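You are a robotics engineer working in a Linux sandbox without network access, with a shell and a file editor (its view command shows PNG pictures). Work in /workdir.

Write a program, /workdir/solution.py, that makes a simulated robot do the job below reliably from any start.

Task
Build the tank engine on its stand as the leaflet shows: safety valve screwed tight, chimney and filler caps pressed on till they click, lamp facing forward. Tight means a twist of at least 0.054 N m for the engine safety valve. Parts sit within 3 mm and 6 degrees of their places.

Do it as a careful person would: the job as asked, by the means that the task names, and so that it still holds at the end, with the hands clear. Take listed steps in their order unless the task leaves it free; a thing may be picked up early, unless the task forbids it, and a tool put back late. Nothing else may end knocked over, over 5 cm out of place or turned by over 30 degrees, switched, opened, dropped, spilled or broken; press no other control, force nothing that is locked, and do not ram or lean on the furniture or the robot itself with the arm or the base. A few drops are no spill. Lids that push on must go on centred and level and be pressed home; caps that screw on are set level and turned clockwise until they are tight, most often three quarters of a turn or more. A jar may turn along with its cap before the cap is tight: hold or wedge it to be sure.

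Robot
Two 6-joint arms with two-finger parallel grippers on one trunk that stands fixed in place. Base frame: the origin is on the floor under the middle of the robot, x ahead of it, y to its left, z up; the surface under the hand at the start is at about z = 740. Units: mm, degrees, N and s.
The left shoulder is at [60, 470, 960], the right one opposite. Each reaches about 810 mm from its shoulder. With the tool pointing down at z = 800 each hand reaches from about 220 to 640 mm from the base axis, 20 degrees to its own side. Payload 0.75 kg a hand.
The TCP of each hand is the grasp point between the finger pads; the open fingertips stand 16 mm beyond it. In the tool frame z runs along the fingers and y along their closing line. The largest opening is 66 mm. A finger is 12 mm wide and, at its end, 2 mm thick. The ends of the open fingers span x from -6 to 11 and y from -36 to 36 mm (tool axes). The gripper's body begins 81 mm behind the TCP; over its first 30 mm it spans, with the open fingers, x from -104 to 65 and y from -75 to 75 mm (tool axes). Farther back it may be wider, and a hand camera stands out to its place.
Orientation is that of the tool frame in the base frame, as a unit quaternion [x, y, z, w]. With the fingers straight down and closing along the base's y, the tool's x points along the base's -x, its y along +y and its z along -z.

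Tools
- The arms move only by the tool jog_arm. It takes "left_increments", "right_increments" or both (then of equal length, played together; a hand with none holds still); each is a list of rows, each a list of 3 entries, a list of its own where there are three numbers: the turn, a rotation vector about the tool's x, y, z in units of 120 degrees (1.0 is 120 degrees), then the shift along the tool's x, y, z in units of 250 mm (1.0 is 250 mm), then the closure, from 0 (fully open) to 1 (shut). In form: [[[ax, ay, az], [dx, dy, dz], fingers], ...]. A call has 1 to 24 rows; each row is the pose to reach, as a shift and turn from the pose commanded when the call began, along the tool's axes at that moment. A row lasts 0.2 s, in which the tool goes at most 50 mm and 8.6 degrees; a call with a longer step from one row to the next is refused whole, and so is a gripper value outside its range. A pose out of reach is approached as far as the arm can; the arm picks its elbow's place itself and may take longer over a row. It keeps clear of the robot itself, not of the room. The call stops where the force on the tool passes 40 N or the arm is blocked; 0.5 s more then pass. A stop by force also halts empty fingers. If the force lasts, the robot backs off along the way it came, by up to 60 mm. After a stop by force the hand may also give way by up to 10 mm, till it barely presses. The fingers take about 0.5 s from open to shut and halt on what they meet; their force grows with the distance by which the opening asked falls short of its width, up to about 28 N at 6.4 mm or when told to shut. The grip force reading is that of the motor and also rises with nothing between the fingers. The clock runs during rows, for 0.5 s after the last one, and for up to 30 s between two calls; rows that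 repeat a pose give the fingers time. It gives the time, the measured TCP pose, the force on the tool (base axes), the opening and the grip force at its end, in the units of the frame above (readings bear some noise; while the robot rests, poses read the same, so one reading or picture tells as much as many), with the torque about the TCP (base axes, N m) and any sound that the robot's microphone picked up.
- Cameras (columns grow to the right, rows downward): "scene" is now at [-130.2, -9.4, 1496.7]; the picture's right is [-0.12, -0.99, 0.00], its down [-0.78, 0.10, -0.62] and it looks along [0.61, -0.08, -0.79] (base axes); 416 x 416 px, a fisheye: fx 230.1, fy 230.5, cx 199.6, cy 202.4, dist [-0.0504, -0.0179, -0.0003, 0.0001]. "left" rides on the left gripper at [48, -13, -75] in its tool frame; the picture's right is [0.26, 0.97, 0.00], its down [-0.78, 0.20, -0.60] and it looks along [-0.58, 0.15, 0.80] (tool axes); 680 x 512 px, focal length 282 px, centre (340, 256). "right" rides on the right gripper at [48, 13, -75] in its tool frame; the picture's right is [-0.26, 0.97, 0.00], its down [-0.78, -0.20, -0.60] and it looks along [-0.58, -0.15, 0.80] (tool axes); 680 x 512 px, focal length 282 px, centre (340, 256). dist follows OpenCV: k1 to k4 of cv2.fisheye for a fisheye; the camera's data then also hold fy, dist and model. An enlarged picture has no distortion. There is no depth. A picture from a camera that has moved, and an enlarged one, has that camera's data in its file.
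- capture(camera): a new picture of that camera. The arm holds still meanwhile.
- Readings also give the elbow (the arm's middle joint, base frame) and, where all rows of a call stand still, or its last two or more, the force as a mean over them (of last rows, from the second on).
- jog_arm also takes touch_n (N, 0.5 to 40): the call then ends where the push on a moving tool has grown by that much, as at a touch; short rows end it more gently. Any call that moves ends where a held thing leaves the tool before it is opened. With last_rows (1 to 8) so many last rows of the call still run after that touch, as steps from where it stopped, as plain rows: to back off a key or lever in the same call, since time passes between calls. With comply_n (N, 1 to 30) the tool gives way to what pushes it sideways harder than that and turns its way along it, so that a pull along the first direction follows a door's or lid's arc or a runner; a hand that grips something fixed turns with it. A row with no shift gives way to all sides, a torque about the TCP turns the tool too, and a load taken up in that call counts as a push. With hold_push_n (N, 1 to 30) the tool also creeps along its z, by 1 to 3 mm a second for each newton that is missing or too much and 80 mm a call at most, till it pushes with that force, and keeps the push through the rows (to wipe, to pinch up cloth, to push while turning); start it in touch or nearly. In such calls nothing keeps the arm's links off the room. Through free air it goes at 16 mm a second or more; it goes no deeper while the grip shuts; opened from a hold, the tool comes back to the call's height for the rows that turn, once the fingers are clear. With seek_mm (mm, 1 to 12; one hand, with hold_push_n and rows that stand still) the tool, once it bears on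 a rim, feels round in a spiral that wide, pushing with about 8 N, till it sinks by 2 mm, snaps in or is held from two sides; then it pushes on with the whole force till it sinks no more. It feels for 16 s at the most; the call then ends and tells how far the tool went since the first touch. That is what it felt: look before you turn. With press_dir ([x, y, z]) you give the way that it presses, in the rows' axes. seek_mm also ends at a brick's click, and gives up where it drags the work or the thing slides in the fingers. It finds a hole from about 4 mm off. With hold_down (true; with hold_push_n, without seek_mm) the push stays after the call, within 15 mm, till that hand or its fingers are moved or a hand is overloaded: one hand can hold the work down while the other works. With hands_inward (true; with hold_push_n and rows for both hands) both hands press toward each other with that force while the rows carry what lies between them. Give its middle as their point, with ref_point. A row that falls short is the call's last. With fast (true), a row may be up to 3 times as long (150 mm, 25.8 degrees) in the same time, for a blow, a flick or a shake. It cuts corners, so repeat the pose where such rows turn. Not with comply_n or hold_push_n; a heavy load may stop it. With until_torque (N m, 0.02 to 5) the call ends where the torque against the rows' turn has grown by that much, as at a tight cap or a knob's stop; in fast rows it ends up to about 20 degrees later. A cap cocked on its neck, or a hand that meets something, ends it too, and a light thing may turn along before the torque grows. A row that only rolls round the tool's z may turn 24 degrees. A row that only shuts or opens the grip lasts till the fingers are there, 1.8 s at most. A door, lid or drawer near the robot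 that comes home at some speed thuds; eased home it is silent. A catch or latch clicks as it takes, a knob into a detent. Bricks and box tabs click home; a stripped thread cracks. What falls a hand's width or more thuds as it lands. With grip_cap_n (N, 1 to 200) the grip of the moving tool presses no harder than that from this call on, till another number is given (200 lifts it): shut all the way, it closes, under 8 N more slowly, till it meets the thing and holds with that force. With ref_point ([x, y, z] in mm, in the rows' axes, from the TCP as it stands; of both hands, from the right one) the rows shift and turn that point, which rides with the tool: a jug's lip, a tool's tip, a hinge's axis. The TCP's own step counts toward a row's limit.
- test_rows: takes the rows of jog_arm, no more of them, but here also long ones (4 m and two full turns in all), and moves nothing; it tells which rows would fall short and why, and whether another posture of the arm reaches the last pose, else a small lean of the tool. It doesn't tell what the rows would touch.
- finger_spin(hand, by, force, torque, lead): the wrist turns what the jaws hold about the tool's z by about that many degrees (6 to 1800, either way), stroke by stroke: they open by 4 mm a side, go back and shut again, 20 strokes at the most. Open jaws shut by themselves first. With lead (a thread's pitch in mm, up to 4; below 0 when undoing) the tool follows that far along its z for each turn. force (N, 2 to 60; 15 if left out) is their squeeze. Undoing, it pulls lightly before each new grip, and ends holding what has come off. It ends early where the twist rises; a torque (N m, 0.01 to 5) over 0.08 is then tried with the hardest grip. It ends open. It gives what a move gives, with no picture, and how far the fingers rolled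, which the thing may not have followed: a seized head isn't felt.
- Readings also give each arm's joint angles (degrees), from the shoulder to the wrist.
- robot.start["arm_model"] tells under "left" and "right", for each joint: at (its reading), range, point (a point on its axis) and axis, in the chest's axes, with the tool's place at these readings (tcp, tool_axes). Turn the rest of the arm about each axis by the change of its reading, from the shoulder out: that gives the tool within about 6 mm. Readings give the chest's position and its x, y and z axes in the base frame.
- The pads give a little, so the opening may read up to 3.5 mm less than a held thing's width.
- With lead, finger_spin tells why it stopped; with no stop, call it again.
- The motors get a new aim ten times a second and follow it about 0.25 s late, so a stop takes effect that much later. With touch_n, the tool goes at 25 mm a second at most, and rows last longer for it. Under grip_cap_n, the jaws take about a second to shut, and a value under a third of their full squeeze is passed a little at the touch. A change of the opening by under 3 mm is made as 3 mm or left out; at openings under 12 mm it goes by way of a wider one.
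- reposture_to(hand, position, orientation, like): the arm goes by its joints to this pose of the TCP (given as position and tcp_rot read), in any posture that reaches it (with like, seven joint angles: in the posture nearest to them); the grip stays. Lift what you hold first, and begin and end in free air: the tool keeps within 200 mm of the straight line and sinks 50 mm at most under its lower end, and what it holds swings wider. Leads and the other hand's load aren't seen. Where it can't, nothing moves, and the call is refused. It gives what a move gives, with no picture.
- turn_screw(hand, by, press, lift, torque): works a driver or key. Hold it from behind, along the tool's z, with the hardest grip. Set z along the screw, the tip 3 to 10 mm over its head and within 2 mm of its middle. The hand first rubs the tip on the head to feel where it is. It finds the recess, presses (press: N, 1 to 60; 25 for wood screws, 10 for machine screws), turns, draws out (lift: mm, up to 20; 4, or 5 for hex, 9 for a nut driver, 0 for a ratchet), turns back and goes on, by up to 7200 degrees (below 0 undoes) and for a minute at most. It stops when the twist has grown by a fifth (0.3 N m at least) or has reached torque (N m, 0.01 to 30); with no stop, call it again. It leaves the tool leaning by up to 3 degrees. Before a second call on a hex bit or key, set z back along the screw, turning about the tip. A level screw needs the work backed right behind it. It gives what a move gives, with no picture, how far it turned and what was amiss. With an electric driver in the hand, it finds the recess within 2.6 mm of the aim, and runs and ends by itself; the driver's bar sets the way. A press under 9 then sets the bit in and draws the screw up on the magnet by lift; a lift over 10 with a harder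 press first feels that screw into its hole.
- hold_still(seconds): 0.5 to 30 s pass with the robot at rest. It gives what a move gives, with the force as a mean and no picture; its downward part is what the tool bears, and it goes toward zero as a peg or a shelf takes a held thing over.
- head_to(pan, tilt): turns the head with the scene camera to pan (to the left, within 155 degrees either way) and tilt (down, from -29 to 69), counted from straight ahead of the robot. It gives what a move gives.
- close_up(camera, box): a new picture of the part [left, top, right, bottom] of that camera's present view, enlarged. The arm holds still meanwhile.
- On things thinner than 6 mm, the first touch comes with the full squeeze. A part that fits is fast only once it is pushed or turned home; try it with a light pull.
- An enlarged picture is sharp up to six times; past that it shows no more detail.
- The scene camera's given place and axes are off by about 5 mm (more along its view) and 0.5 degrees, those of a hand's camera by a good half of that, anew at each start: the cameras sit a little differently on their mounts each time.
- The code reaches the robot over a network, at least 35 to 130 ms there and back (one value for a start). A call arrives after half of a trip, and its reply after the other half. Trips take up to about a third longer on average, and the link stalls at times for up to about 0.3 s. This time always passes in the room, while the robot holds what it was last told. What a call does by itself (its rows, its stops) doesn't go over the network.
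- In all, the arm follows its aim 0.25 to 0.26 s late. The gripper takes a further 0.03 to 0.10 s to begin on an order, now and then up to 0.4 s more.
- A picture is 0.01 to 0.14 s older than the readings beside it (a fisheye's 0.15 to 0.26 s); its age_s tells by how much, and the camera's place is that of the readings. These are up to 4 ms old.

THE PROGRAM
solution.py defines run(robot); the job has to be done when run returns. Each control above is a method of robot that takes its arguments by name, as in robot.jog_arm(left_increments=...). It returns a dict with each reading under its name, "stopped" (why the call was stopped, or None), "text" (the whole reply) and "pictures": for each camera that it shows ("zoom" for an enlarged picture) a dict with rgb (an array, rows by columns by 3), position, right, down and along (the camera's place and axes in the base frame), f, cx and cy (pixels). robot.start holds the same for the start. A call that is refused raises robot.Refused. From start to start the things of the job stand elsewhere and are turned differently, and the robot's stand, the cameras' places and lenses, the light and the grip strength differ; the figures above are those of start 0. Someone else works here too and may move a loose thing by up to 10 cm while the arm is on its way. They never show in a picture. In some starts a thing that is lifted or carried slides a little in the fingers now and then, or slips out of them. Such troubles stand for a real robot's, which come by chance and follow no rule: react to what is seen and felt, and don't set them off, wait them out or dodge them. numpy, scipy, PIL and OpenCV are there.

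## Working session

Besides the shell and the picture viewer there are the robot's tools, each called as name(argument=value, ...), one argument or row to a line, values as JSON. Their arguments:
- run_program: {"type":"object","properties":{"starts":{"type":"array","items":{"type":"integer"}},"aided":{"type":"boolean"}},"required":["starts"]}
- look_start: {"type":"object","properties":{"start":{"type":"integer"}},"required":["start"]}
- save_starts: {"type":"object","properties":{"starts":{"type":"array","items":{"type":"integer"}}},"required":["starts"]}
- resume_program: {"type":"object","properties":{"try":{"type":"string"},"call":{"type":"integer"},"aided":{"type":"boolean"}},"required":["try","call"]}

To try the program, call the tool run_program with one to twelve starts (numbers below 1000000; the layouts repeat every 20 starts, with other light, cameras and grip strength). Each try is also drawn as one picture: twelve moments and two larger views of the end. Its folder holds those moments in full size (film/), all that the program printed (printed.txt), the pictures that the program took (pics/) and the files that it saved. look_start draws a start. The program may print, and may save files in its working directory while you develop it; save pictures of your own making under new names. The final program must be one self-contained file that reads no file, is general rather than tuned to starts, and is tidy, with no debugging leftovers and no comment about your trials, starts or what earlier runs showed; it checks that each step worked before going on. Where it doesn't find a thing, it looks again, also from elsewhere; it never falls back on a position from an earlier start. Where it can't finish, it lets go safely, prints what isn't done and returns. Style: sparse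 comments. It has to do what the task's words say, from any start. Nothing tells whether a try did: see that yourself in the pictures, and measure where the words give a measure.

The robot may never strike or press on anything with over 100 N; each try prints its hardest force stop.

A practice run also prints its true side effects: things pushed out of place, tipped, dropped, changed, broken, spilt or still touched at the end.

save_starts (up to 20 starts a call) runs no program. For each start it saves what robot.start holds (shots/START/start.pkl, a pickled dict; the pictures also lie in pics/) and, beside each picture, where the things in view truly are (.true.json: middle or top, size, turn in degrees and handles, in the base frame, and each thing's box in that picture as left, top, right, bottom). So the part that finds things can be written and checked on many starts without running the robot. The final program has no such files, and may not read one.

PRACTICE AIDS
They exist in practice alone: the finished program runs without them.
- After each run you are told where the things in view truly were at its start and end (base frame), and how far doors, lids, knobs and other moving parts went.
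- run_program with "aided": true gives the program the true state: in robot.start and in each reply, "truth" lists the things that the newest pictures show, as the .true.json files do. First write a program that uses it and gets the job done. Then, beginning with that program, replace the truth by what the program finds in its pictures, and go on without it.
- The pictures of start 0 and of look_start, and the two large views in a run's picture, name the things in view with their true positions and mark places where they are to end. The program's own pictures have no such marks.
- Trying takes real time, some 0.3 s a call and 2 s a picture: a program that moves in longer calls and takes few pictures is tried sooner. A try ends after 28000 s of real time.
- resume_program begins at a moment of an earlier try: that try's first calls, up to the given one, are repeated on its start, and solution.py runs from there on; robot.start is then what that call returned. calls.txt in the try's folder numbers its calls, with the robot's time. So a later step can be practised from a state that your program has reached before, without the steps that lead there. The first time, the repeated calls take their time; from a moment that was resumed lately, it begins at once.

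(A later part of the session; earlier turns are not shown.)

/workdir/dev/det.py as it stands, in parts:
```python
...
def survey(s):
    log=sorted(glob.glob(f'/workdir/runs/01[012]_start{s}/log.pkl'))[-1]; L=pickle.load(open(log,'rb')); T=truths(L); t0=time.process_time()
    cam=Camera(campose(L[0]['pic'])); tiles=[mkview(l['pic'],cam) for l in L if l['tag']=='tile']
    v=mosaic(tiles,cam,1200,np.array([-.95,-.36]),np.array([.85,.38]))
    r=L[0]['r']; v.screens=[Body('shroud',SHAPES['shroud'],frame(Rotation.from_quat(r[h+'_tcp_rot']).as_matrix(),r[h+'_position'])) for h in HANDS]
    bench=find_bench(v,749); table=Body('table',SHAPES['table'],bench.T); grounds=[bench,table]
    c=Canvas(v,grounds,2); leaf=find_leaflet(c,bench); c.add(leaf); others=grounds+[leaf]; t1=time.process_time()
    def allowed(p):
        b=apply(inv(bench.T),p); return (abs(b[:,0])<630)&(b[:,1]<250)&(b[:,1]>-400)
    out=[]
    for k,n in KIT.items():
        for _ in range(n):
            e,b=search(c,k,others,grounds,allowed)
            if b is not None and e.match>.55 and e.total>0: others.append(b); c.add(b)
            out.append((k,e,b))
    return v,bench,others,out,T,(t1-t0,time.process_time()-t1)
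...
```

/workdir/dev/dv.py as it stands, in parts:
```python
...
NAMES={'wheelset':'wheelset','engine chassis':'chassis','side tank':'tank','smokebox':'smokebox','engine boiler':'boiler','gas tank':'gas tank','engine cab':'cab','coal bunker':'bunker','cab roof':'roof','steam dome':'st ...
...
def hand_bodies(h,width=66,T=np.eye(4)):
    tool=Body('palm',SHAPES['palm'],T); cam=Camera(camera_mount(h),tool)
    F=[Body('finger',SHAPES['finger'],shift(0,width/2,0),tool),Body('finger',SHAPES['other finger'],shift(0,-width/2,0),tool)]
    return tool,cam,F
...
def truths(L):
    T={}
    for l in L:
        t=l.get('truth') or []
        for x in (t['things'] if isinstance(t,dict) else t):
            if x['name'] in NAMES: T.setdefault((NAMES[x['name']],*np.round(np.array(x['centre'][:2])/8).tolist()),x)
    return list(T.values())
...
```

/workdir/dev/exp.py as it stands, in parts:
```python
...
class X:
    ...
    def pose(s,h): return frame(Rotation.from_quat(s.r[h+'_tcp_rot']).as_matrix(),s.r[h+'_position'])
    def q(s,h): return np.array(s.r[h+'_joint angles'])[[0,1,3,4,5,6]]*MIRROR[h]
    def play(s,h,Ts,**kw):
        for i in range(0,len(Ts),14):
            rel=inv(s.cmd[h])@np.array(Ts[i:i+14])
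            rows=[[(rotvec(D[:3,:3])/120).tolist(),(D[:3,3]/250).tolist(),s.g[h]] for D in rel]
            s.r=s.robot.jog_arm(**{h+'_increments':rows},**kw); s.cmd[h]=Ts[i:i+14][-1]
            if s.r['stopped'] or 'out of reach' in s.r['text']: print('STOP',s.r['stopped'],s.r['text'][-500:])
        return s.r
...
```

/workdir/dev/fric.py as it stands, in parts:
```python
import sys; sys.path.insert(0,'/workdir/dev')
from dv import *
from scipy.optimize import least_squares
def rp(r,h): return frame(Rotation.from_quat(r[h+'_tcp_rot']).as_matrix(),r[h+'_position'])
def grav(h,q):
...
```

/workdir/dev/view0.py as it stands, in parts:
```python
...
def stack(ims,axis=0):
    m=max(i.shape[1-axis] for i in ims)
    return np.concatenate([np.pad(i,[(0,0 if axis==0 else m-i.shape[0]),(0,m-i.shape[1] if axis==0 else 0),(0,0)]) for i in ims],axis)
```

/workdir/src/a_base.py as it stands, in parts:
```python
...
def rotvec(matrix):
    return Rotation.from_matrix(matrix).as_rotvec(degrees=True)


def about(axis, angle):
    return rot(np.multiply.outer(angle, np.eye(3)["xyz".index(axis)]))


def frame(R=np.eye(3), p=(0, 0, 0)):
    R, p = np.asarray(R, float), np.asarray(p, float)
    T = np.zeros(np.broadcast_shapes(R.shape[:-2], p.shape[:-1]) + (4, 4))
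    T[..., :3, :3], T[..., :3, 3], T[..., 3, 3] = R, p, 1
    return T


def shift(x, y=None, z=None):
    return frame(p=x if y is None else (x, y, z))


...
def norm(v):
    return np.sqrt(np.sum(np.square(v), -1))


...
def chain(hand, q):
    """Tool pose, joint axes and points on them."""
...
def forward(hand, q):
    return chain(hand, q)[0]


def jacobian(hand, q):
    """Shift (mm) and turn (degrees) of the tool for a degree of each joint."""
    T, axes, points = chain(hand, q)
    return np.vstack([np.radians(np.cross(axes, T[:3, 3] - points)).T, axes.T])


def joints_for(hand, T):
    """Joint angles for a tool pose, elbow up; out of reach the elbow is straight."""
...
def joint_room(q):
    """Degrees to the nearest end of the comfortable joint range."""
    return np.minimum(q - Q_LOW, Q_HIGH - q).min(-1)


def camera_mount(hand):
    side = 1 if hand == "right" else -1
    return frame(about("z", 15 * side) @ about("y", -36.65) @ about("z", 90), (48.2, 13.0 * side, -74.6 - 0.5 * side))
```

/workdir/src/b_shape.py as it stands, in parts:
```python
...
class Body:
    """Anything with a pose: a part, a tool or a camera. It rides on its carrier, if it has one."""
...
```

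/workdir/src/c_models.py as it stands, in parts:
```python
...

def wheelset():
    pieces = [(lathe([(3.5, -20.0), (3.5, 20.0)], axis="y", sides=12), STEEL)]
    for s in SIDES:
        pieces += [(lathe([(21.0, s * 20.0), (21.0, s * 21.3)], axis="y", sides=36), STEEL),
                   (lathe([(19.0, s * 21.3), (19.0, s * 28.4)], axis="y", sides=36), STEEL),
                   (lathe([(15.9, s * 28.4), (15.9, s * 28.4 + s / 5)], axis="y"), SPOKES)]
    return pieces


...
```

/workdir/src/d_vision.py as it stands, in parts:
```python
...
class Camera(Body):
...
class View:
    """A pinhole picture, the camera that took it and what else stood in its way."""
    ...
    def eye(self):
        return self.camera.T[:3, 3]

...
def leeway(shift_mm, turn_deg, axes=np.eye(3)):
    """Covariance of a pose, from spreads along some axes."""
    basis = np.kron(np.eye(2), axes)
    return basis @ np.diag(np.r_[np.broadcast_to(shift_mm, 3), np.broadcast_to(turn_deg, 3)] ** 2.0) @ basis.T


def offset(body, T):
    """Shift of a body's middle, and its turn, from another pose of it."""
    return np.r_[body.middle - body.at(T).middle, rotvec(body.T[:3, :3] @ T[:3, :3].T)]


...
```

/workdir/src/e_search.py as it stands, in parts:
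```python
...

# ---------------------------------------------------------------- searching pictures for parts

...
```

View /workdir/v/b.png

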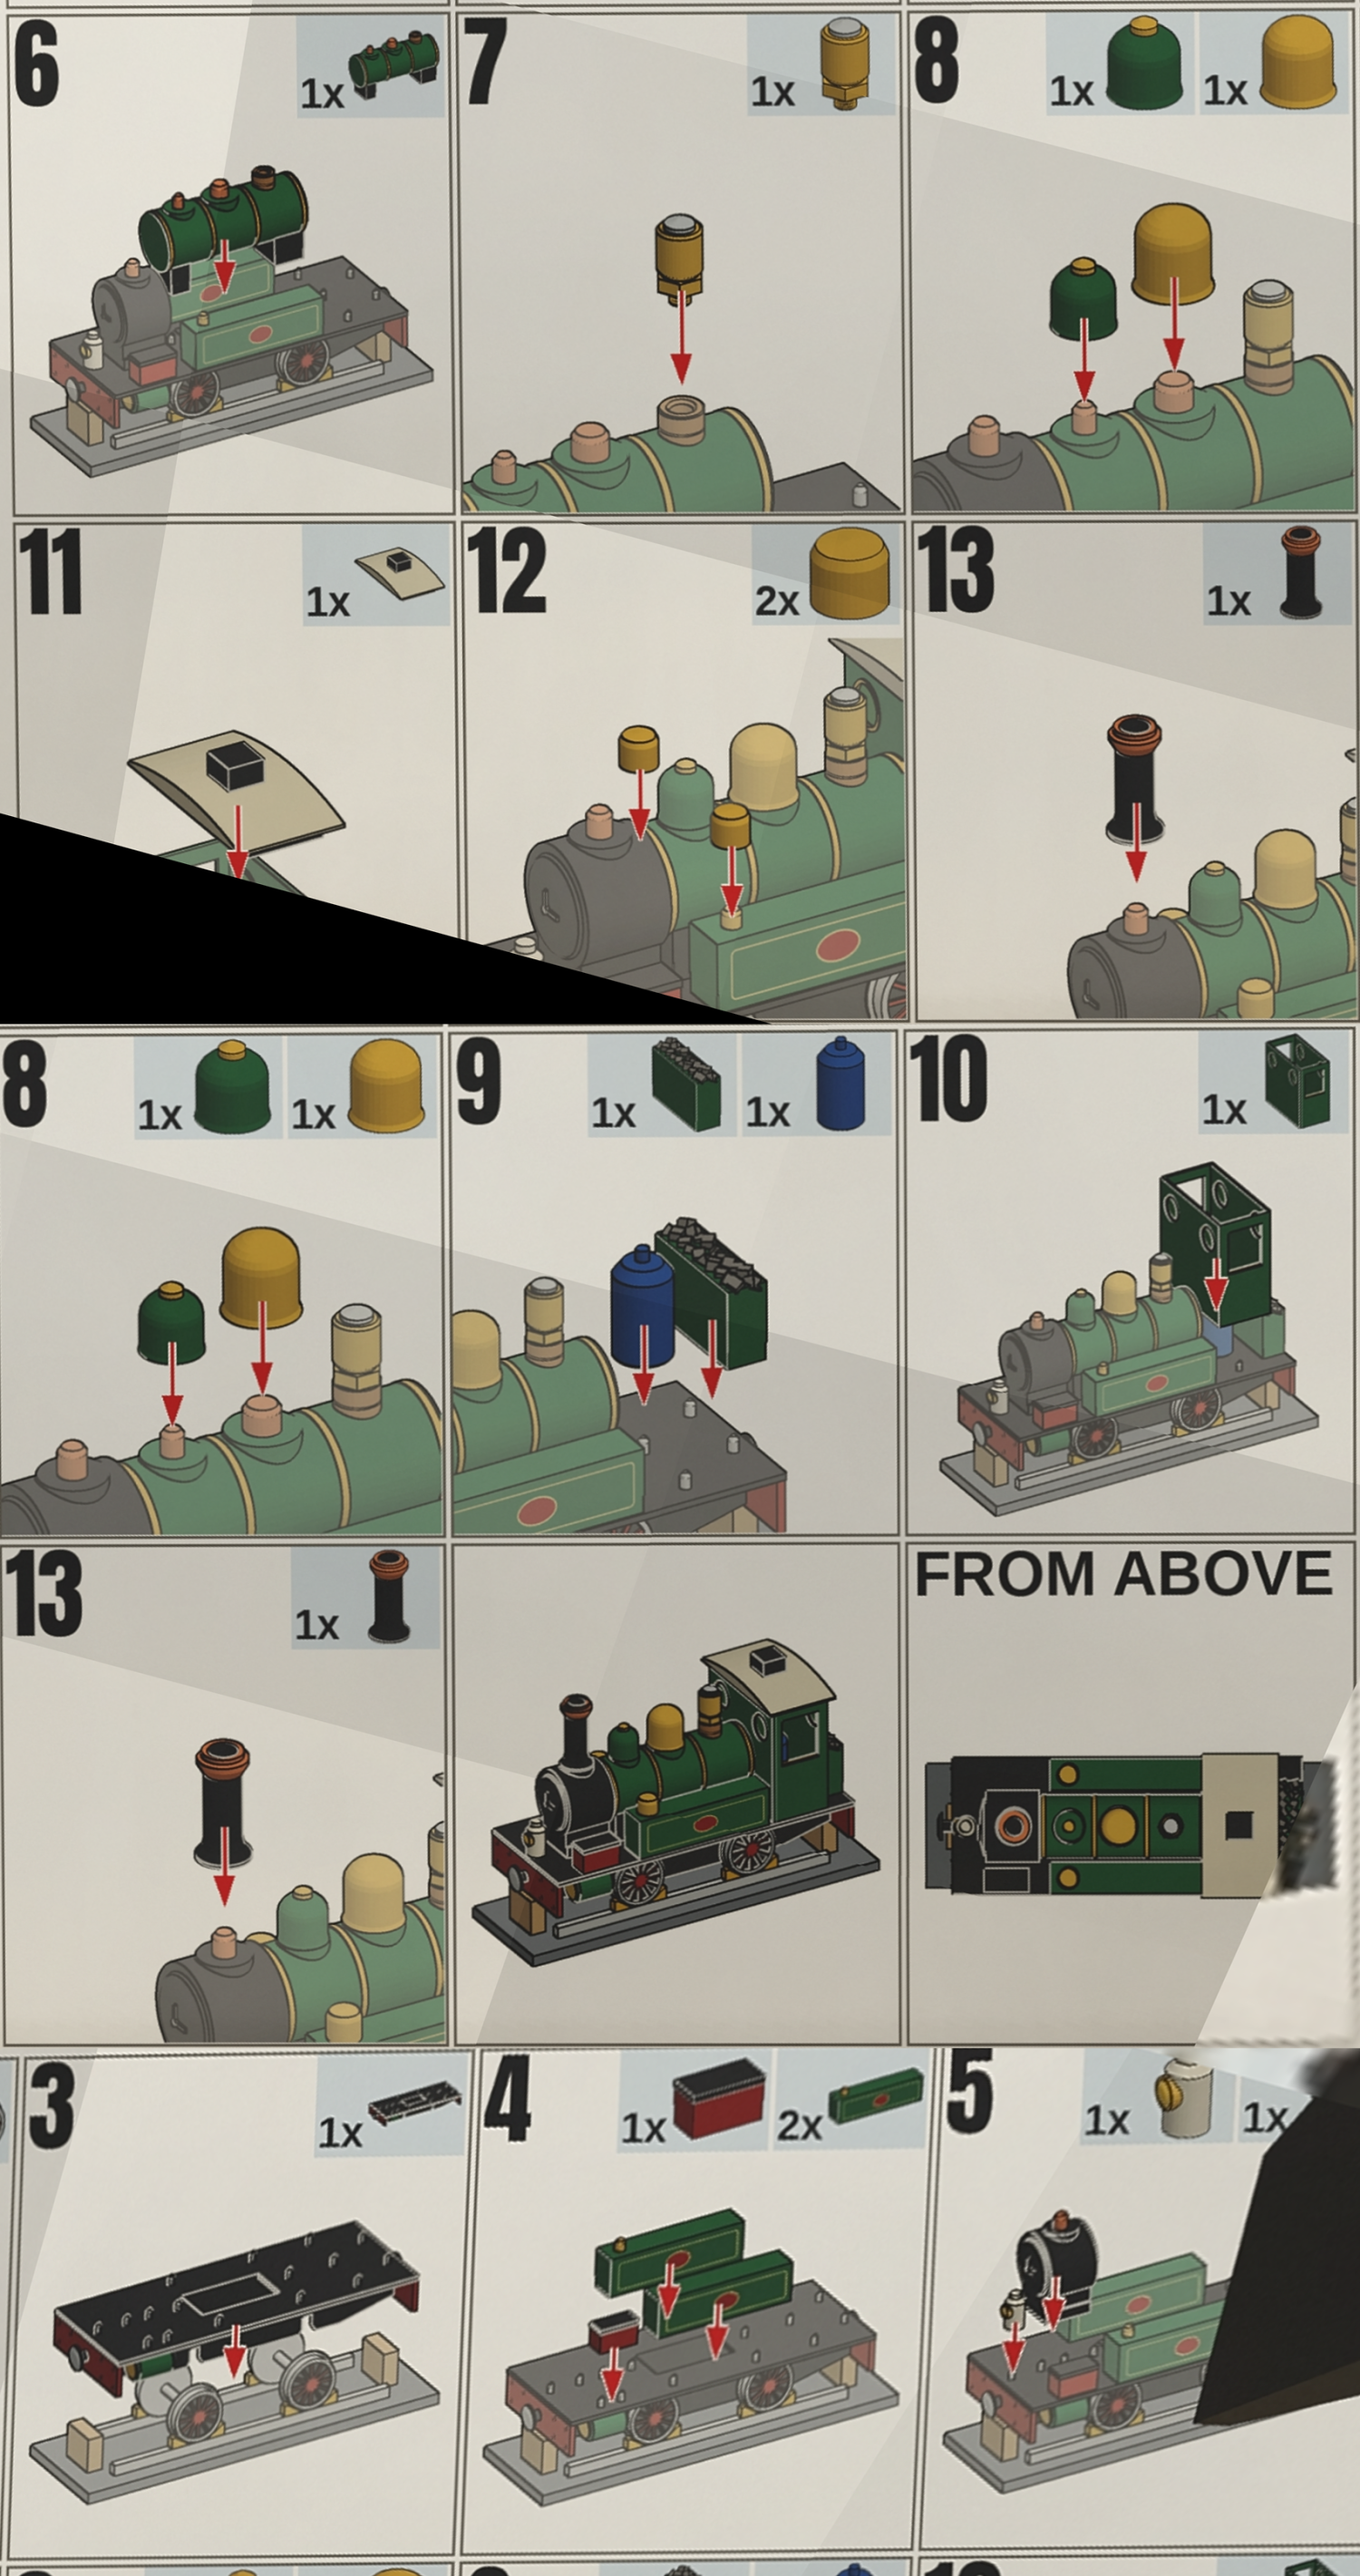

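```bash
cd /workdir; cat > /tmp/t.py <<'E'
import sys; sys.path.insert(0,'/workdir/dev')
from fric import *
for s in range(20):
    log=sorted(glob.glob(f'/workdir/runs/01[012]_start{s}/log.pkl'))[-1]; L=pickle.load(open(log,'rb'))
    p=L[0]['pic']; T=truths(L)
    odd=' '.join('%s:%d'%(NAMES[x['name']].replace(' ','_'),x['tilt']) for x in T if x['tilt']>8 and x['name']!='wheelset')
    print(s,np.round(p['position']),round(p['f']),round(p['cx']),round(p['cy']),p['rgb'].shape[:2],round(L[1]['pic']['f']),len(T),odd)
print(p.keys(), L[1]['pic']['rgb'].shape, L[1]['box'])
L=pickle.load(open('runs/015_start0/log.pkl','rb'))
for h in HANDS:
    E=[]
    for l in L:
        q=np.array(l['r'][h+'_joint angles'])[[0,1,3,4,5,6]]*MIRROR[h]; T=rp(l['r'],h); F=forward(h,q)
        E.append(np.r_[joints_for(h,T)-q,(T-F)[:3,3]])
    print(np.mean(E,0),np.std(E,0))
print({k:v for k,v in L[3]['r'].items() if k!='text'})
E
python3 /tmp/t.py
```

```text
0 [-128.    0. 1499.] 230 200 202 (416, 416) 823 19 gas_tank:90 bunker:90 valve:90 chimney:102
1 [-134.   -8. 1492.] 230 200 202 (416, 416) 934 19 roof:13 valve:90 chimney:87
2 [-139.   -3. 1486.] 230 200 202 (416, 416) 860 18 tank:16 gas_tank:90 bunker:12 steam_dome:23 valve:90 chimney:87
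3 [-120.    9. 1514.] 230 200 202 (416, 416) 585 19 chassis:15 sand_dome:129 valve:90 chimney:87
4 [-128.    0. 1499.] 230 200 202 (416, 416) 823 17 smokebox:77 valve:90 chimney:87 lamp:90
5 [-128.    0. 1499.] 230 200 202 (416, 416) 826 18 boiler:81 sand_dome:129 valve:58 chimney:99
6 [-128.    0. 1499.] 230 200 202 (416, 416) 816 19 tank:16 smokebox:81 toolbox:89 chimney:87 valve:90
7 [-128.    0. 1500.] 230 200 202 (416, 416) 816 19 tank:9 smokebox:90 sand_dome:28 toolbox:89 valve:90 chimney:87
8 [-128.    0. 1499.] 230 200 202 (416, 416) 816 18 gas_tank:90 steam_dome:22 chimney:87
9 [-128.   -0. 1500.] 230 200 202 (416, 416) 823 19 bunker:16 valve:90 chimney:87
10 [-128.   -0. 1499.] 230 200 202 (416, 416) 826 19 valve:90 chimney:83
11 [-128.   -0. 1500.] 230 200 202 (416, 416) 823 17 tank:12 valve:90 chimney:87
12 [-128.   -0. 1499.] 230 200 202 (416, 416) 826 18 roof:20 valve:90 chimney:87
13 [-128.   -0. 1499.] 230 200 202 (416, 416) 826 18 smokebox:86 gas_tank:90 bunker:90 steam_dome:23 valve:103 chimney:87
14 [-128.    0. 1499.] 230 200 202 (416, 416) 819 19 steam_dome:23 valve:90 chimney:87 lamp:90 cap:90
15 [-128.   -0. 1500.] 230 200 202 (416, 416) 823 18 tank:10 cab:13 valve:90 chimney:87
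16 [-128.   -0. 1500.] 230 200 202 (416, 416) 823 19 smokebox:12 cab:63 valve:90 chimney:87
17 [-128.    0. 1499.] 230 200 202 (416, 416) 823 18 bunker:14 toolbox:21 valve:90 chimney:87
18 [-126.   -0. 1498.] 230 200 202 (416, 416) 823 19 valve:90 chimney:102
19 [-128.   -0. 1499.] 230 200 202 (416, 416) 826 18 tank:12 cab:90 valve:90 chimney:86
dict_keys(['position', 'right', 'down', 'along', 'f', 'cx', 'cy', 'fy', 'dist', 'model', 'age_s', 'rgb']) (416, 416, 3) [np.float64(294.7071522787618), np.float64(188.95930221025054), np.float64(364.7071522787618), np.float64(258.95930221025054)]
[-0.    0.01  0.02  0.01 -0.06 -0.05  0.1  -0.05 -0.13] [0.04 0.05 0.06 0.07 0.07 0.08 0.24 0.24 0.27]
[-0.    0.01  0.02  0.01 -0.06  0.05  0.08 -0.   -0.19] [0.04 0.05 0.07 0.06 0.07 0.06 0.21 0.27 0.29]
{'stopped': None, 'time_s': 5.4, 'left_position': [537.6, 354.8, 929.3], 'left_tcp_rot': [-0.071, 0.958, 0.067, 0.27], 'left_force': [0.3, 0.4, -5.1], 'left_ft_torque': [-0.09, -0.15, -0.1], 'left_width': 66.0, 'left_grip_force': 0.2, 'left_joint angles': [21.5, 15.3, 0.0, 101.5, -31.0, 41.5, 49.6], 'left_elbow': [187.2, 420.0, 1233.9], 'right_position': [435.6, -476.4, 919.8], 'right_tcp_rot': [0.135, 0.973, -0.059, -0.175], 'right_force': [-10.1, -0.1, -1.0], 'right_ft_torque': [-0.01, -0.2, 0.0], 'right_width': 66.0, 'right_grip_force': 0.0, 'right_joint angles': [0.9, 22.1, 0.0, 89.4, -3.5, 89.6, 17.4], 'right_elbow': [228.0, -467.0, 1215.8], "left joints allow a turn about the tool's z of": [220.0, -120.0], "right joints allow a turn about the tool's z of": [150.0, -190.0], 'chest position': [-0.0, -0.0, 960.1], 'chest axes': [[1.0, 0.0, 0.0], [0.0, 1.0, 0.0], [0.0, 0.0, 1.0]], 'head pan, tilt': [-7.0, 52.0]}
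```

```bash
cd /workdir; cat dev/fing.py; cat > src/f_arm.py <<'E'
from e_search import *


# ---------------------------------------------------------------- an arm: what it reads, where it truly is, how to move it

OPEN = 66.0
# Spreads of what makes the readings untrue: the shoulder's pose, the joints' zeros, the tool's mount and a local rest.
ERRORS = np.r_[[7] * 3, [0.6] * 3, 0.7, 1, 1, 2.5, 2.5, 2.5, [1.5] * 3, [0.5] * 3, [0.35] * 3, [0.1] * 3]
SAG, PLAY = np.array([0, 0.15, 0.09, 0, 0, 0]), np.array([0.18, 0.6, 0.45, 0.2, 0.3, 0.25])
PLAY_UNDER_LOAD = np.array([0, 0.06, 0, 0, 0, 0])
NEGLIGIBLE = np.array([0.025, 0.03, 0.04, 0.1, 0.08, 0.15])
STIFFNESS = np.array([240, 240, 240, 120, 120, 120])


class Setback(Exception):
    """A step that didn't work out and may be tried again."""


def six(v):
    return frame(rot(v[..., 3:]), v[..., :3])


def weight_torques(hand, q):
    T, axes, points = chain(hand, q)
    masses = [(1.2, (points[..., 1, :] + points[..., 2, :]) / 2, 1), (1, (points[..., 2, :] + points[..., 3, :]) / 2, 2),
              (1, points[..., 3, :] + 80 * T[..., :3, 2], 5)]
    return sum(-9.81e-3 * mass * np.sum(axes * np.cross(at[..., None, :] - points, UP), -1) * (np.arange(6) <= last)
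               for mass, at, last in masses)


def between(a, b, count):
    return a + np.multiply.outer(np.arange(1, count + 1) / count, b - a)


def straight(A, B, count):
    change = between(np.zeros(6), np.r_[B[:3, 3] - A[:3, 3], rotvec(B[:3, :3] @ A[:3, :3].T)], count)
    return frame(rot(change[:, 3:]) @ A[:3, :3], A[:3, 3] + change[:, :3])


class Arm:
    """Poses are true ones, in the frame of the bench as seen; joint angles are as read."""

    def __init__(self, robot, hand):
        self.robot, self.hand = robot, hand
        self.tool = Body("palm", SHAPES["palm"], np.eye(4))
        self.camera, self.camera_spread = Camera(camera_mount(hand), self.tool), leeway(2.4, 0.3)
        self.fingers = [Body("finger", SHAPES[name], np.eye(4), self.tool) for name in ("finger", "other finger")]
        self.errors, self.spread = np.zeros(len(ERRORS)), np.diag(ERRORS ** 2)
        self.opening, self.load, self.q = OPEN, None, None
        self.read(robot.start)
        self.command, self.side = forward(hand, self.q), np.ones(6)
        self.slack, self.slack_spread = np.zeros((6, 2)), np.tile(np.diag([0.03, 0.02]), (6, 1, 1))

    def read(self, reply):
        hand = self.hand
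        q = np.array(reply[hand + "_joint angles"])[[0, 1, 3, 4, 5, 6]] * MIRROR[hand]
        T, J, weights = forward(hand, q), jacobian(hand, q), np.array([1.5, 1.5, 1.5, 0.3, 0.3, 0.3])
        rest = np.r_[reply[hand + "_position"] - T[:3, 3],
                     rotvec(Rotation.from_quat(reply[hand + "_tcp_rot"]).as_matrix() @ T[:3, :3].T)]
        q += np.linalg.solve(np.eye(6) + J.T * weights @ J, J.T * weights @ rest)
        if self.q is not None:
            kept = np.r_[np.ones(18), np.full(6, np.exp(-norm(q - self.q) / 25))]
            self.errors *= kept
            self.spread = self.spread * np.outer(kept, kept) + np.diag((1 - kept ** 2) * ERRORS ** 2)
        self.reply, self.q, self.width = reply, q, reply[hand + "_width"]
        self.tool.T = self.pose(q)
        for finger, side in zip(self.fingers, SIDES):
            finger.local = shift(0, side * self.width / 2, 0)

    def ends(self, errors):
        base = shift(SHOULDER[self.hand]) @ six(errors[..., :6]) @ shift(-SHOULDER[self.hand])
        return base, six(errors[..., 12:18] + errors[..., 18:])

    def pose(self, q, errors=None):
        errors = self.errors if errors is None else errors
        base, mount = self.ends(errors)
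        return base @ forward(self.hand, q + errors[..., 6:12]) @ mount

    def joints(self, T):
        base, mount = self.ends(self.errors)
        return joints_for(self.hand, inv(base) @ T @ inv(mount)) - self.errors[6:12]

    def sensitivity(self):
        here = self.tool.at(self.pose(self.q))
        return np.array([offset(self.tool.at(T), here.T) for T in self.pose(self.q, self.errors + np.eye(24) / 100)]).T * 100

    def doubt(self):
        H = self.sensitivity()
        return H @ self.spread @ H.T

    def learn(self, spread):
        """Takes the tool's pose, as just fitted to a picture with that covariance, into the errors."""
        H, seen = self.sensitivity(), self.tool.at(self.tool.T)
        before = H @ self.spread @ H.T
        gain = self.spread @ H.T @ np.linalg.inv(before)
        for _ in range(2):
            self.errors += gain @ offset(seen, self.pose(self.q))
        self.spread -= gain @ (before - spread) @ gain.T
        self.tool.T = self.pose(self.q)

    def lead(self, q, side):
        """How far the command must run ahead of joints that move to a side, against sag and friction."""
        torques = weight_torques(self.hand, q)
        return self.slack[:, 0] - SAG * torques + side * (self.slack[:, 1] + PLAY + PLAY_UNDER_LOAD * np.abs(torques))

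    def learn_slack(self, travel):
        self.slack_spread += np.diag([4e-4, 1e-4]) * (0.2 + travel)
        h = np.stack([np.ones(6), self.side], 1)
        pull = np.einsum("nij,nj->ni", self.slack_spread, h)
        gain = pull / (np.sum(h * pull, 1) + 1e-4)[:, None]
        self.slack += gain * (joints_for(self.hand, self.command) - self.q - self.lead(self.q, self.side))[:, None]
        self.slack_spread -= gain[:, :, None] * pull[:, None]

    def jog(self, poses, **options):
        rows = [[(rotvec(D[:3, :3]) / 120).tolist(), (D[:3, 3] / 250).tolist(), 1 - self.opening / OPEN]
                for D in inv(self.command) @ poses]
        self.read(self.robot.jog_arm(**{self.hand + "_increments": rows}, **options))
        self.command = poses[-1]
        if self.reply["stopped"] or "out of reach" in self.reply["text"]:
            self.command = forward(self.hand, self.q)
            raise Setback(f"the {self.hand} arm stopped: {self.reply['stopped'] or 'out of reach'}")

    def follow(self, path, pace=45.0, free=True, push=0):
        """Runs along a fine path of joint angles at so many mm a row; push (degrees) is added at its end."""
        start, held, side = self.q, [self.q], [self.side]
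        for q in path:
            side.append(np.where((q - held[-1]) * side[-1] < -NEGLIGIBLE, -side[-1], side[-1]))
            held.append(np.where((q - held[-1]) * side[-1] > 0, q, held[-1]))
        held, side = np.array(held), np.array(side)
        aims = held + self.lead(held, side)
        aims[0], aims[-1] = joints_for(self.hand, self.command), aims[-1] + push
        steps = forward(self.hand, aims)
        steps = inv(steps[:-1]) @ steps[1:]
        travel = norm(np.diff(forward(self.hand, held)[:, :3, 3], axis=0))
        rows = np.max([norm(steps[:, :3, 3]) / 45, norm(rotvec(steps[:, :3, :3])) / 7.8, travel / pace], 0)
        rows = np.r_[0, np.cumsum(rows + 1e-6)]
        marks = np.r_[between(0, max(rows[-1] - 0.3, 0.7 * rows[-1]), int(rows[-1]) + 1), rows[-1], rows[-1]]
        poses = forward(self.hand, np.stack([np.interp(marks, rows, column) for column in aims.T], 1))
        self.side = side[-1]
        for chunk in np.array_split(poses, -(-len(poses) // 22)):
            self.jog(chunk)
        if free:
            self.learn_slack(norm(self.q - start))

    def line(self, *poses):
        """The joint path of straight moves through poses."""
        path, last = [], self.tool.T
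        for T in poses:
            count = int(max(norm(T[:3, 3] - last[:3, 3]), norm(rotvec(T[:3, :3] @ last[:3, :3].T))) / 1.5) + 3
            path.append(self.joints(straight(last, T, count)))
            last = T
        return np.vstack(path)

    def move(self, *poses, **options):
        self.follow(self.line(*poses), **options)

    def grip(self, opening, **options):
        self.opening = float(np.clip(opening, 0, OPEN))
        self.jog(np.array([self.command] * 2), **options)

    def reposture(self, q):
        """Goes through free air to a posture, after which the commanded pose is known."""
        T = forward(self.hand, q)
        start, like = self.q, np.insert(q * MIRROR[self.hand], 2, 0)
        self.read(self.robot.reposture_to(hand=self.hand, position=T[:3, 3].tolist(), like=like.tolist(),
                                          orientation=Rotation.from_matrix(T[:3, :3]).as_quat().tolist()))
        self.command, self.side = T, np.where(q > start, 1, -1)

    def view(self, screens=()):
        picture = self.robot.capture(camera=self.hand)["pictures"][self.hand]
        return View(picture["rgb"], picture["f"], (picture["cx"], picture["cy"]), self.camera, [*self.fingers, *screens])
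E
cat > solution.py <<'E'
import sys; sys.path.insert(0,'/workdir/dev')
from dv import *
from f_arm import *
def run(robot):
    rng=np.random.default_rng(0)
    for h in HANDS:
        a=Arm(robot,h); s=1 if h=='left' else -1
        def show(tag,q=None):
            c=joints_for(h,a.command); e=a.q-(c if q is None else q)
            print(h[0],'%-8s t%.1f'%(tag,a.reply['time_s']),'dq',e,'dp',(forward(h,a.q)-forward(h,a.q-e))[:3,3].round(1),'slack',a.slack[:,0],a.slack[:,1])
        q=joints_for(h,frame(DOWN,[330,s*560,1030])); a.reposture(q); show('repost'); print(a.reply['text'][-200:] if h=='left' else '')
        for k in range(7):
            while True:
                T=frame(rot(rng.normal(0,18,3)*[1,1,0])@about('z',rng.uniform(-120,120))@DOWN,[rng.uniform(300,560),s*rng.uniform(50,500),rng.uniform(930,960)]); q=a.joints(T)
                if joint_room(q)>5 and forward(h,between(a.q,q,50))[:,2,3].min()>915: break
            a.follow(between(a.q,q,60)); show('transit',q)
            q0=a.q; a.read(robot.hold_still(seconds=.6)); show('hold',q0)
            for d in (15,10):
                T=shift(0,0,-d)@T; a.move(T,pace=8); show('down',a.joints(T))
            T=shift(*rng.normal(0,1,2),-3)@T; a.move(T,pace=4); show('nudge',a.joints(T))
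            a.move(T,pace=4); show('again',a.joints(T))
        for w in (40,20,8,0,4,66):
            a.grip(w); print(w,a.width,a.reply['time_s'],a.reply[h+'_grip_force'])
        q=joints_for(h,frame(DOWN,[330,s*560,1030])); a.follow(between(a.q,q,60))
E
```

```text
import sys; sys.path.insert(0,'/workdir/dev')
from bundle import *
groups=[]; free={}
for s in range(20):
    log=sorted(glob.glob(f'/workdir/runs/01[012]_start{s}/log.pkl'))[-1]; L=[l for l in pickle.load(open(log,'rb')) if l['tag'][0]=='w']
    for h in HANDS:
        cam=Camera(camera_mount(h)); free[cam]=leeway(2,.25)
        for l in L:
            if l['h']==h and l['tag'] in('w66','w40','w20','w8'):
                F=hand_bodies(h,l['r'][h+'_width'])[2]; groups.append(([mkview(l['pic'],cam)],F,[]))
P=Params(); homes={c:c.local for c in free}
bundle(groups,free,P,['finger'],eval(sys.argv[1]),count=150,sig=.02,homes=homes)
o=np.array([offset(c,homes[c]) for c in free]); print(o[::2].mean(0),o[1::2].mean(0),o.std(0))
print(np.round([support(v,F) for v,F,_ in groups[:20]],2))
save(grid([draw(groups[i][0][0],groups[i][1],gamma=.5) for i in (0,2,5,6)],2))
pickle.dump(P.val,open('/tmp/val.pkl','wb'))
```

run_program(
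  starts=[0,1],
  aided=true,
)

```text
start 0: the simulator could not run this start; take another

start 1: the simulator could not run this start; take another
```

```bash
cd /workdir; ls runs | tail -3; ls runs/017* 2>/dev/null; cat runs/017_start0/printed.txt runs/017_start0/calls.txt 2>/dev/null| head; python3 -c "
import solution"; df -h /workdir /tmp | head; free -m
```

```text
016_start0
017_start0
017_start1
runs/017_start0:
pics
printed.txt
solution.py

runs/017_start1:
pics
printed.txt
solution.py
l repost   t2.3 dq [-0.25  1.51 -0.04 -0.01  0.18 -0.44] dp [ 1.6 -0.8 -7.3] slack [0. 0. 0. 0. 0. 0.] [0. 0. 0. 0. 0. 0.]
0.0, 83.7, 0.0, 81.7, 19.4]
right_elbow: [188.0, -423.8, 1233.8]
chest position: [-0.0, -0.0, 960.1]
chest axes: [[1.0, 0.0001, 0.0], [-0.0001, 1.0, 0.0], [0.0, 0.0, 1.0]]
head pan, tilt: [-7.0, 52.0]
l transit  t6.3 dq [-0.11 -0.09  0.14  0.32 -0.05 -0.14] dp [-0.5  0.2  0. ] slack [ 0.08  0.06 -0.1  -0.22  0.03  0.1 ] [-0.03  0.03  0.04 -0.09 -0.01  0.04]
l hold     t7.6 dq [-0.02  0.01 -0.03  0.04 -0.04 -0.01] dp [ 0.3 -0.   0.1] slack [ 0.08  0.06 -0.1  -0.22  0.03  0.1 ] [-0.03  0.03  0.04 -0.09 -0.01  0.04]
l down     t9.0 dq [ 0.09 -0.12  0.47 -0.12 -0.42  0.25] dp [-0.9  0.4 -1.4] slack [ 0.03  0.15 -0.34 -0.16  0.35 -0.09] [-0.08  0.05 -0.19 -0.15 -0.1  -0.01]
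l down     t10.4 dq [ 0.08  0.18 -0.18 -0.17  0.56 -0.16] dp [-1.2  0.2 -0.6] slack [-0.01  0.02 -0.21 -0.07 -0.05 -0.01] [-0.05  0.02 -0.15 -0.08  0.   -0.09]
Filesystem      Size  Used Avail Use% Mounted on
/dev/vda        252G  3.1G   79G   4% /
/dev/vda        252G  3.1G   79G   4% /
               total        used        free      shared  buff/cache   available
Mem:            3984         377        3595          13         233        3607
Swap:              0           0           0
```

```bash
cd /workdir; ls -la --time-style=full-iso runs/017_start0 runs/017_start1 runs/017_start0/pics; echo; cut -c1-150 runs/017_start0/printed.txt | tail -5; echo; wc runs/017_start*/printed.txt; cut -c1-150 runs/017_start1/printed.txt | tail -30; ps aux | head -30
```

```text
runs/017_start0:
total 24
drwxr-xr-x  4 agent agent 4096 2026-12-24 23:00:32.704262705 +0000 .
drwxr-xr-x 41 agent agent 4096 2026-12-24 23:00:32.168262685 +0000 ..
drwxr-xr-x  2 agent agent 4096 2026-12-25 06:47:12.685286082 +0000 .link
drwxr-xr-x  2 agent agent 4096 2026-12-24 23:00:32.710182898 +0000 pics
-rw-r--r--  1 agent agent 2238 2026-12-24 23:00:56.032263557 +0000 printed.txt
-rw-r--r--  1 agent agent 1499 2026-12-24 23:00:32.175920709 +0000 solution.py

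runs/017_start0/pics:
total 1152
drwxr-xr-x 2 agent agent   4096 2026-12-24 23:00:32.710182898 +0000 .
drwxr-xr-x 4 agent agent   4096 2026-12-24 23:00:32.704262705 +0000 ..
-rw-r--r-- 1 agent agent    193 1970-01-01 00:00:00.000000000 +0000 000_left.json
-rw-r--r-- 1 agent agent 444412 1970-01-01 00:00:00.000000000 +0000 000_left.png
-rw-r--r-- 1 agent agent    198 1970-01-01 00:00:00.000000000 +0000 000_right.json
-rw-r--r-- 1 agent agent 458260 1970-01-01 00:00:00.000000000 +0000 000_right.png
-rw-r--r-- 1 agent agent    275 1970-01-01 00:00:00.000000000 +0000 000_scene.json
-rw-r--r-- 1 agent agent 253882 1970-01-01 00:00:00.000000000 +0000 000_scene.png

runs/017_start1:
total 24
drwxr-xr-x  4 agent agent 4096 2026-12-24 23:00:32.540262699 +0000 .
drwxr-xr-x 41 agent agent 4096 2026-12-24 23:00:32.168262685 +0000 ..
drwxr-xr-x  2 agent agent 4096 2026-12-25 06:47:12.525286076 +0000 .link
drwxr-xr-x  2 agent agent 4096 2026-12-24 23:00:32.547639147 +0000 pics
-rw-r--r--  1 agent agent 2235 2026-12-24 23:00:54.388706215 +0000 printed.txt
-rw-r--r--  1 agent agent 1499 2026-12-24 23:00:32.022196799 +0000 solution.py

l hold     t21.2 dq [-0.02 -0.03  0.04 -0.01 -0.02 -0.  ] dp [-0.2 -0.1 -0.1] slack [-0.02 -0.11  0.17 -0.16 -0.16 -0.19] [ 0.02 -0.16 -0.05 -0.13  0.
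l down     t22.9 dq [ 0.11 -0.23  0.    0.03  0.16  0.02] dp [-0.2  0.4  0.9] slack [-0.1   0.01  0.17 -0.18 -0.28 -0.19] [ 0.04 -0.05 -0.06 -0.13  0.
l down     t24.3 dq [ 0.07  0.12  0.19 -0.2  -0.27  0.39] dp [-0.1  0.2 -1.2] slack [-0.15 -0.08  0.02 -0.02 -0.07 -0.49] [ 0.06 -0.08 -0.09 -0.17  0.
l nudge    t25.5 dq [ 0.15 -0.01 -0.01 -0.04  0.07  0.24] dp [0.1 0.5 0.1] slack [-0.25 -0.07  0.03  0.   -0.12 -0.65] [ 0.08 -0.07 -0.09 -0.17  0.02 
l again    t26.8 dq [-0.36  0.06  0.11 -0.06 -0.48 -0.59] dp [ 0.3 -1.1 -0.6] slack [ 0.01 -0.12 -0.05  0.01  0.22 -0.33] [ 0.02 -0.09 -0.11 -0.18 -0.

  18  411 2238 runs/017_start0/printed.txt
  18  402 2235 runs/017_start1/printed.txt
  36  813 4473 total
l repost   t2.2 dq [-0.26  1.63 -0.18  0.17  0.14 -0.25] dp [ 2.3  0.  -7.2] slack [0. 0. 0. 0. 0. 0.] [0. 0. 0. 0. 0. 0.]
 0.0, 96.7, 0.1, 83.2, 19.2]
right_elbow: [119.9, -448.8, 1259.1]
chest position: [-0.1, 0.0, 960.1]
chest axes: [[1.0, 0.0001, 0.0], [-0.0001, 1.0, 0.0], [0.0, 0.0, 1.0]]
head pan, tilt: [-6.0, 55.6]
l transit  t6.2 dq [-0.2   0.16 -0.12  0.41 -0.02  0.05] dp [ 0.7 -0.2 -0.6] slack [ 0.14 -0.11  0.08 -0.29  0.02 -0.03] [-0.06 -0.05 -0.04 -0.12 -0.0
l hold     t7.3 dq [-0.03  0.   -0.05  0.   -0.22  0.03] dp [ 1.  -0.3  0.3] slack [ 0.14 -0.11  0.08 -0.29  0.02 -0.03] [-0.06 -0.05 -0.04 -0.12 -0.0
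l down     t8.7 dq [ 0.09 -0.28  0.25 -0.03 -0.45 -0.04] dp [0.4 0.6 1. ] slack [ 0.09  0.1  -0.04 -0.27  0.36 -0.01] [-0.1   0.01 -0.16 -0.14 -0.09 -
l down     t10.0 dq [ 0.1   0.08  0.02 -0.42  0.05 -0.06] dp [-0.4 -0.5 -0.8] slack [ 0.03  0.04 -0.06 -0.02  0.32  0.03] [-0.06 -0.01 -0.16 -0.21 -0.
l nudge    t11.2 dq [-0.07 -0.03 -0.02  0.06  0.04 -0.35] dp [-0.  -0.3  0.3] slack [ 0.08  0.06 -0.04 -0.05  0.3   0.27] [-0.08 -0.   -0.16 -0.24 -0.
l again    t12.3 dq [ 0.06  0.22 -0.01  0.02  0.17  0.34] dp [-0.7  0.6 -1.7] slack [ 0.05 -0.09 -0.04 -0.02  0.18  0.09] [-0.1  -0.04 -0.16 -0.23 -0.
l transit  t19.2 dq [ 0.06  0.03 -0.37  0.17  0.34  0.69] dp [1.  0.3 1.5] slack [-0.   -0.11  0.26 -0.16 -0.09 -0.46] [-0.09 -0.03 -0.08 -0.2   0.02 
l hold     t20.4 dq [-0.    0.01  0.03  0.    0.    0.  ] dp [-0.2 -0.  -0.2] slack [-0.   -0.11  0.26 -0.16 -0.09 -0.46] [-0.09 -0.03 -0.08 -0.2   0.
l down     t22.0 dq [ 0.01  0.16  0.07  0.06 -0.25 -0.26] dp [ 0.3  0.5 -1.1] slack [-0.01 -0.19  0.2  -0.21  0.1  -0.33] [-0.09 -0.11 -0.1  -0.18 -0.
l down     t23.3 dq [ 0.05 -0.    0.01 -0.21  0.31  0.17] dp [-0.8 -0.5  0.1] slack [-0.05 -0.19  0.2  -0.04 -0.13 -0.46] [-0.08 -0.11 -0.1  -0.22  0.
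l nudge    t24.5 dq [-0.15  0.06 -0.02  0.24 -0.22 -0.38] dp [ 0.4  0.1 -0.4] slack [ 0.06 -0.23  0.21 -0.21  0.03 -0.19] [-0.1  -0.12 -0.1  -0.18 -0.
l again    t25.6 dq [ 0.18  0.02  0.31 -0.26  0.06  0.34] dp [-1.7  0.3 -1.4] slack [-0.03 -0.24 -0.   -0.03 -0.   -0.42] [-0.19 -0.11 -0.15 -0.23 -0.
USER       PID %CPU %MEM    VSZ   RSS TTY      STAT START   TIME COMMAND
root         1  0.2  0.3  65456 13244 ?        S<Ll Dec24   1:32 /process_api --firecracker-init --addr 0.0.0.0:2024 --max-ws-buffer-size 32768 --block-local-connections --log-vsock-port 5002 --control-vsock-port 5001 --listen-vsock-port 2024 --tcp-readiness-only --auth-required
root         2  0.0  0.0      0     0 ?        S    Dec24   0:00 [kthreadd]
root         3  0.0  0.0      0     0 ?        S    Dec24   0:00 [pool_workqueue_release]
root         4  0.0  0.0      0     0 ?        I<   Dec24   0:00 [kworker/R-rcu_gp]
root         5  0.0  0.0      0     0 ?        I<   Dec24   0:00 [kworker/R-sync_wq]
root         6  0.0  0.0      0     0 ?        I<   Dec24   0:00 [kworker/R-kvfree_rcu_reclaim]
root         7  0.0  0.0      0     0 ?        I<   Dec24   0:00 [kworker/R-slub_flushwq]
root         8  0.0  0.0      0     0 ?        I<   Dec24   0:00 [kworker/R-netns]
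root        10  0.0  0.0      0     0 ?        I<   Dec24   0:00 [kworker/0:0H-kblockd]
root        13  0.0  0.0      0     0 ?        I<   Dec24   0:00 [kworker/R-mm_percpu_wq]
root        14  0.0  0.0      0     0 ?        S    Dec24   0:00 [ksoftirqd/0]
root        15  0.0  0.0      0     0 ?        I    Dec24   0:02 [rcu_preempt]
root        16  0.0  0.0      0     0 ?        S    Dec24   0:00 [rcu_exp_par_gp_kthread_worker/0]
root        17  0.0  0.0      0     0 ?        S    Dec24   0:00 [rcu_exp_gp_kthread_worker]
root        18  0.0  0.0      0     0 ?        S    Dec24   0:00 [migration/0]
root        19  0.0  0.0      0     0 ?        I<   Dec24   0:00 [kworker/R-vmap_drain]
root        20  0.0  0.0      0     0 ?        I<   Dec24   0:00 [kworker/R-vmap_drain_helpers]
root        21  0.0  0.0      0     0 ?        S    Dec24   0:00 [cpuhp/0]
root        22  0.0  0.0      0     0 ?        S    Dec24   0:00 [cpuhp/1]
root        23  0.0  0.0      0     0 ?        S    Dec24   0:00 [migration/1]
root        24  0.0  0.0      0     0 ?        S    Dec24   0:00 [ksoftirqd/1]
root        26  0.0  0.0      0     0 ?        I<   Dec24   0:00 [kworker/1:0H-kblockd]
root        27  0.0  0.0      0     0 ?        S    Dec24   0:00 [kdevtmpfs]
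root        28  0.0  0.0      0     0 ?        I<   Dec24   0:00 [kworker/R-inet_frag_wq]
root        29  0.0  0.0      0     0 ?        I    Dec24   0:00 [rcu_tasks_kthread]
root        30  0.0  0.0      0     0 ?        I    Dec24   0:00 [rcu_tasks_rude_kthread]
root        31  0.0  0.0      0     0 ?        I<   Dec24   0:00 [kworker/R-cgroup_pidlist_destroy]
root        32  0.0  0.0      0     0 ?        S    Dec24   0:00 [kauditd]
root        33  0.0  0.0      0     0 ?        S<   Dec24   0:00 [pr/ttyS0]
```

```bash
cd /workdir
cat >> dev/dv.py <<'E'
def watchdog(seconds):
    import faulthandler; faulthandler.dump_traceback_later(seconds,exit=True,file=open('watchdog.txt','w'))
E
cat > solution.py <<'E'
import sys; sys.path.insert(0,'/workdir/dev')
from dv import *
from f_arm import *
def run(robot):
    watchdog(240); out=[]
    h='right'; a=Arm(robot,h)
    for T in (frame(about('y',-15)@DOWN,[560,-330,930]),frame(about('x',25)@about('y',-25)@DOWN,[520,-130,930])):
        q=joints_for(h,T); a.reposture(q); S=np.array([.1,.3,.2,.15,.15,.15]); log=[]
        seq=list(range(1,9))+list(range(7,-9,-1))+list(range(-7,1))+[8,8,8,-8,-8,3,3,-3,-3,3]
        for k in seq:
            a.jog(np.array([forward(h,q+S*k)]*2)); log.append((S*k,a.q-q,a.reply['time_s']))
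        out.append(log)
    pickle.dump(out,open('log.pkl','wb'))
E
python3 -c "import solution"
```

```text
(no output)
```

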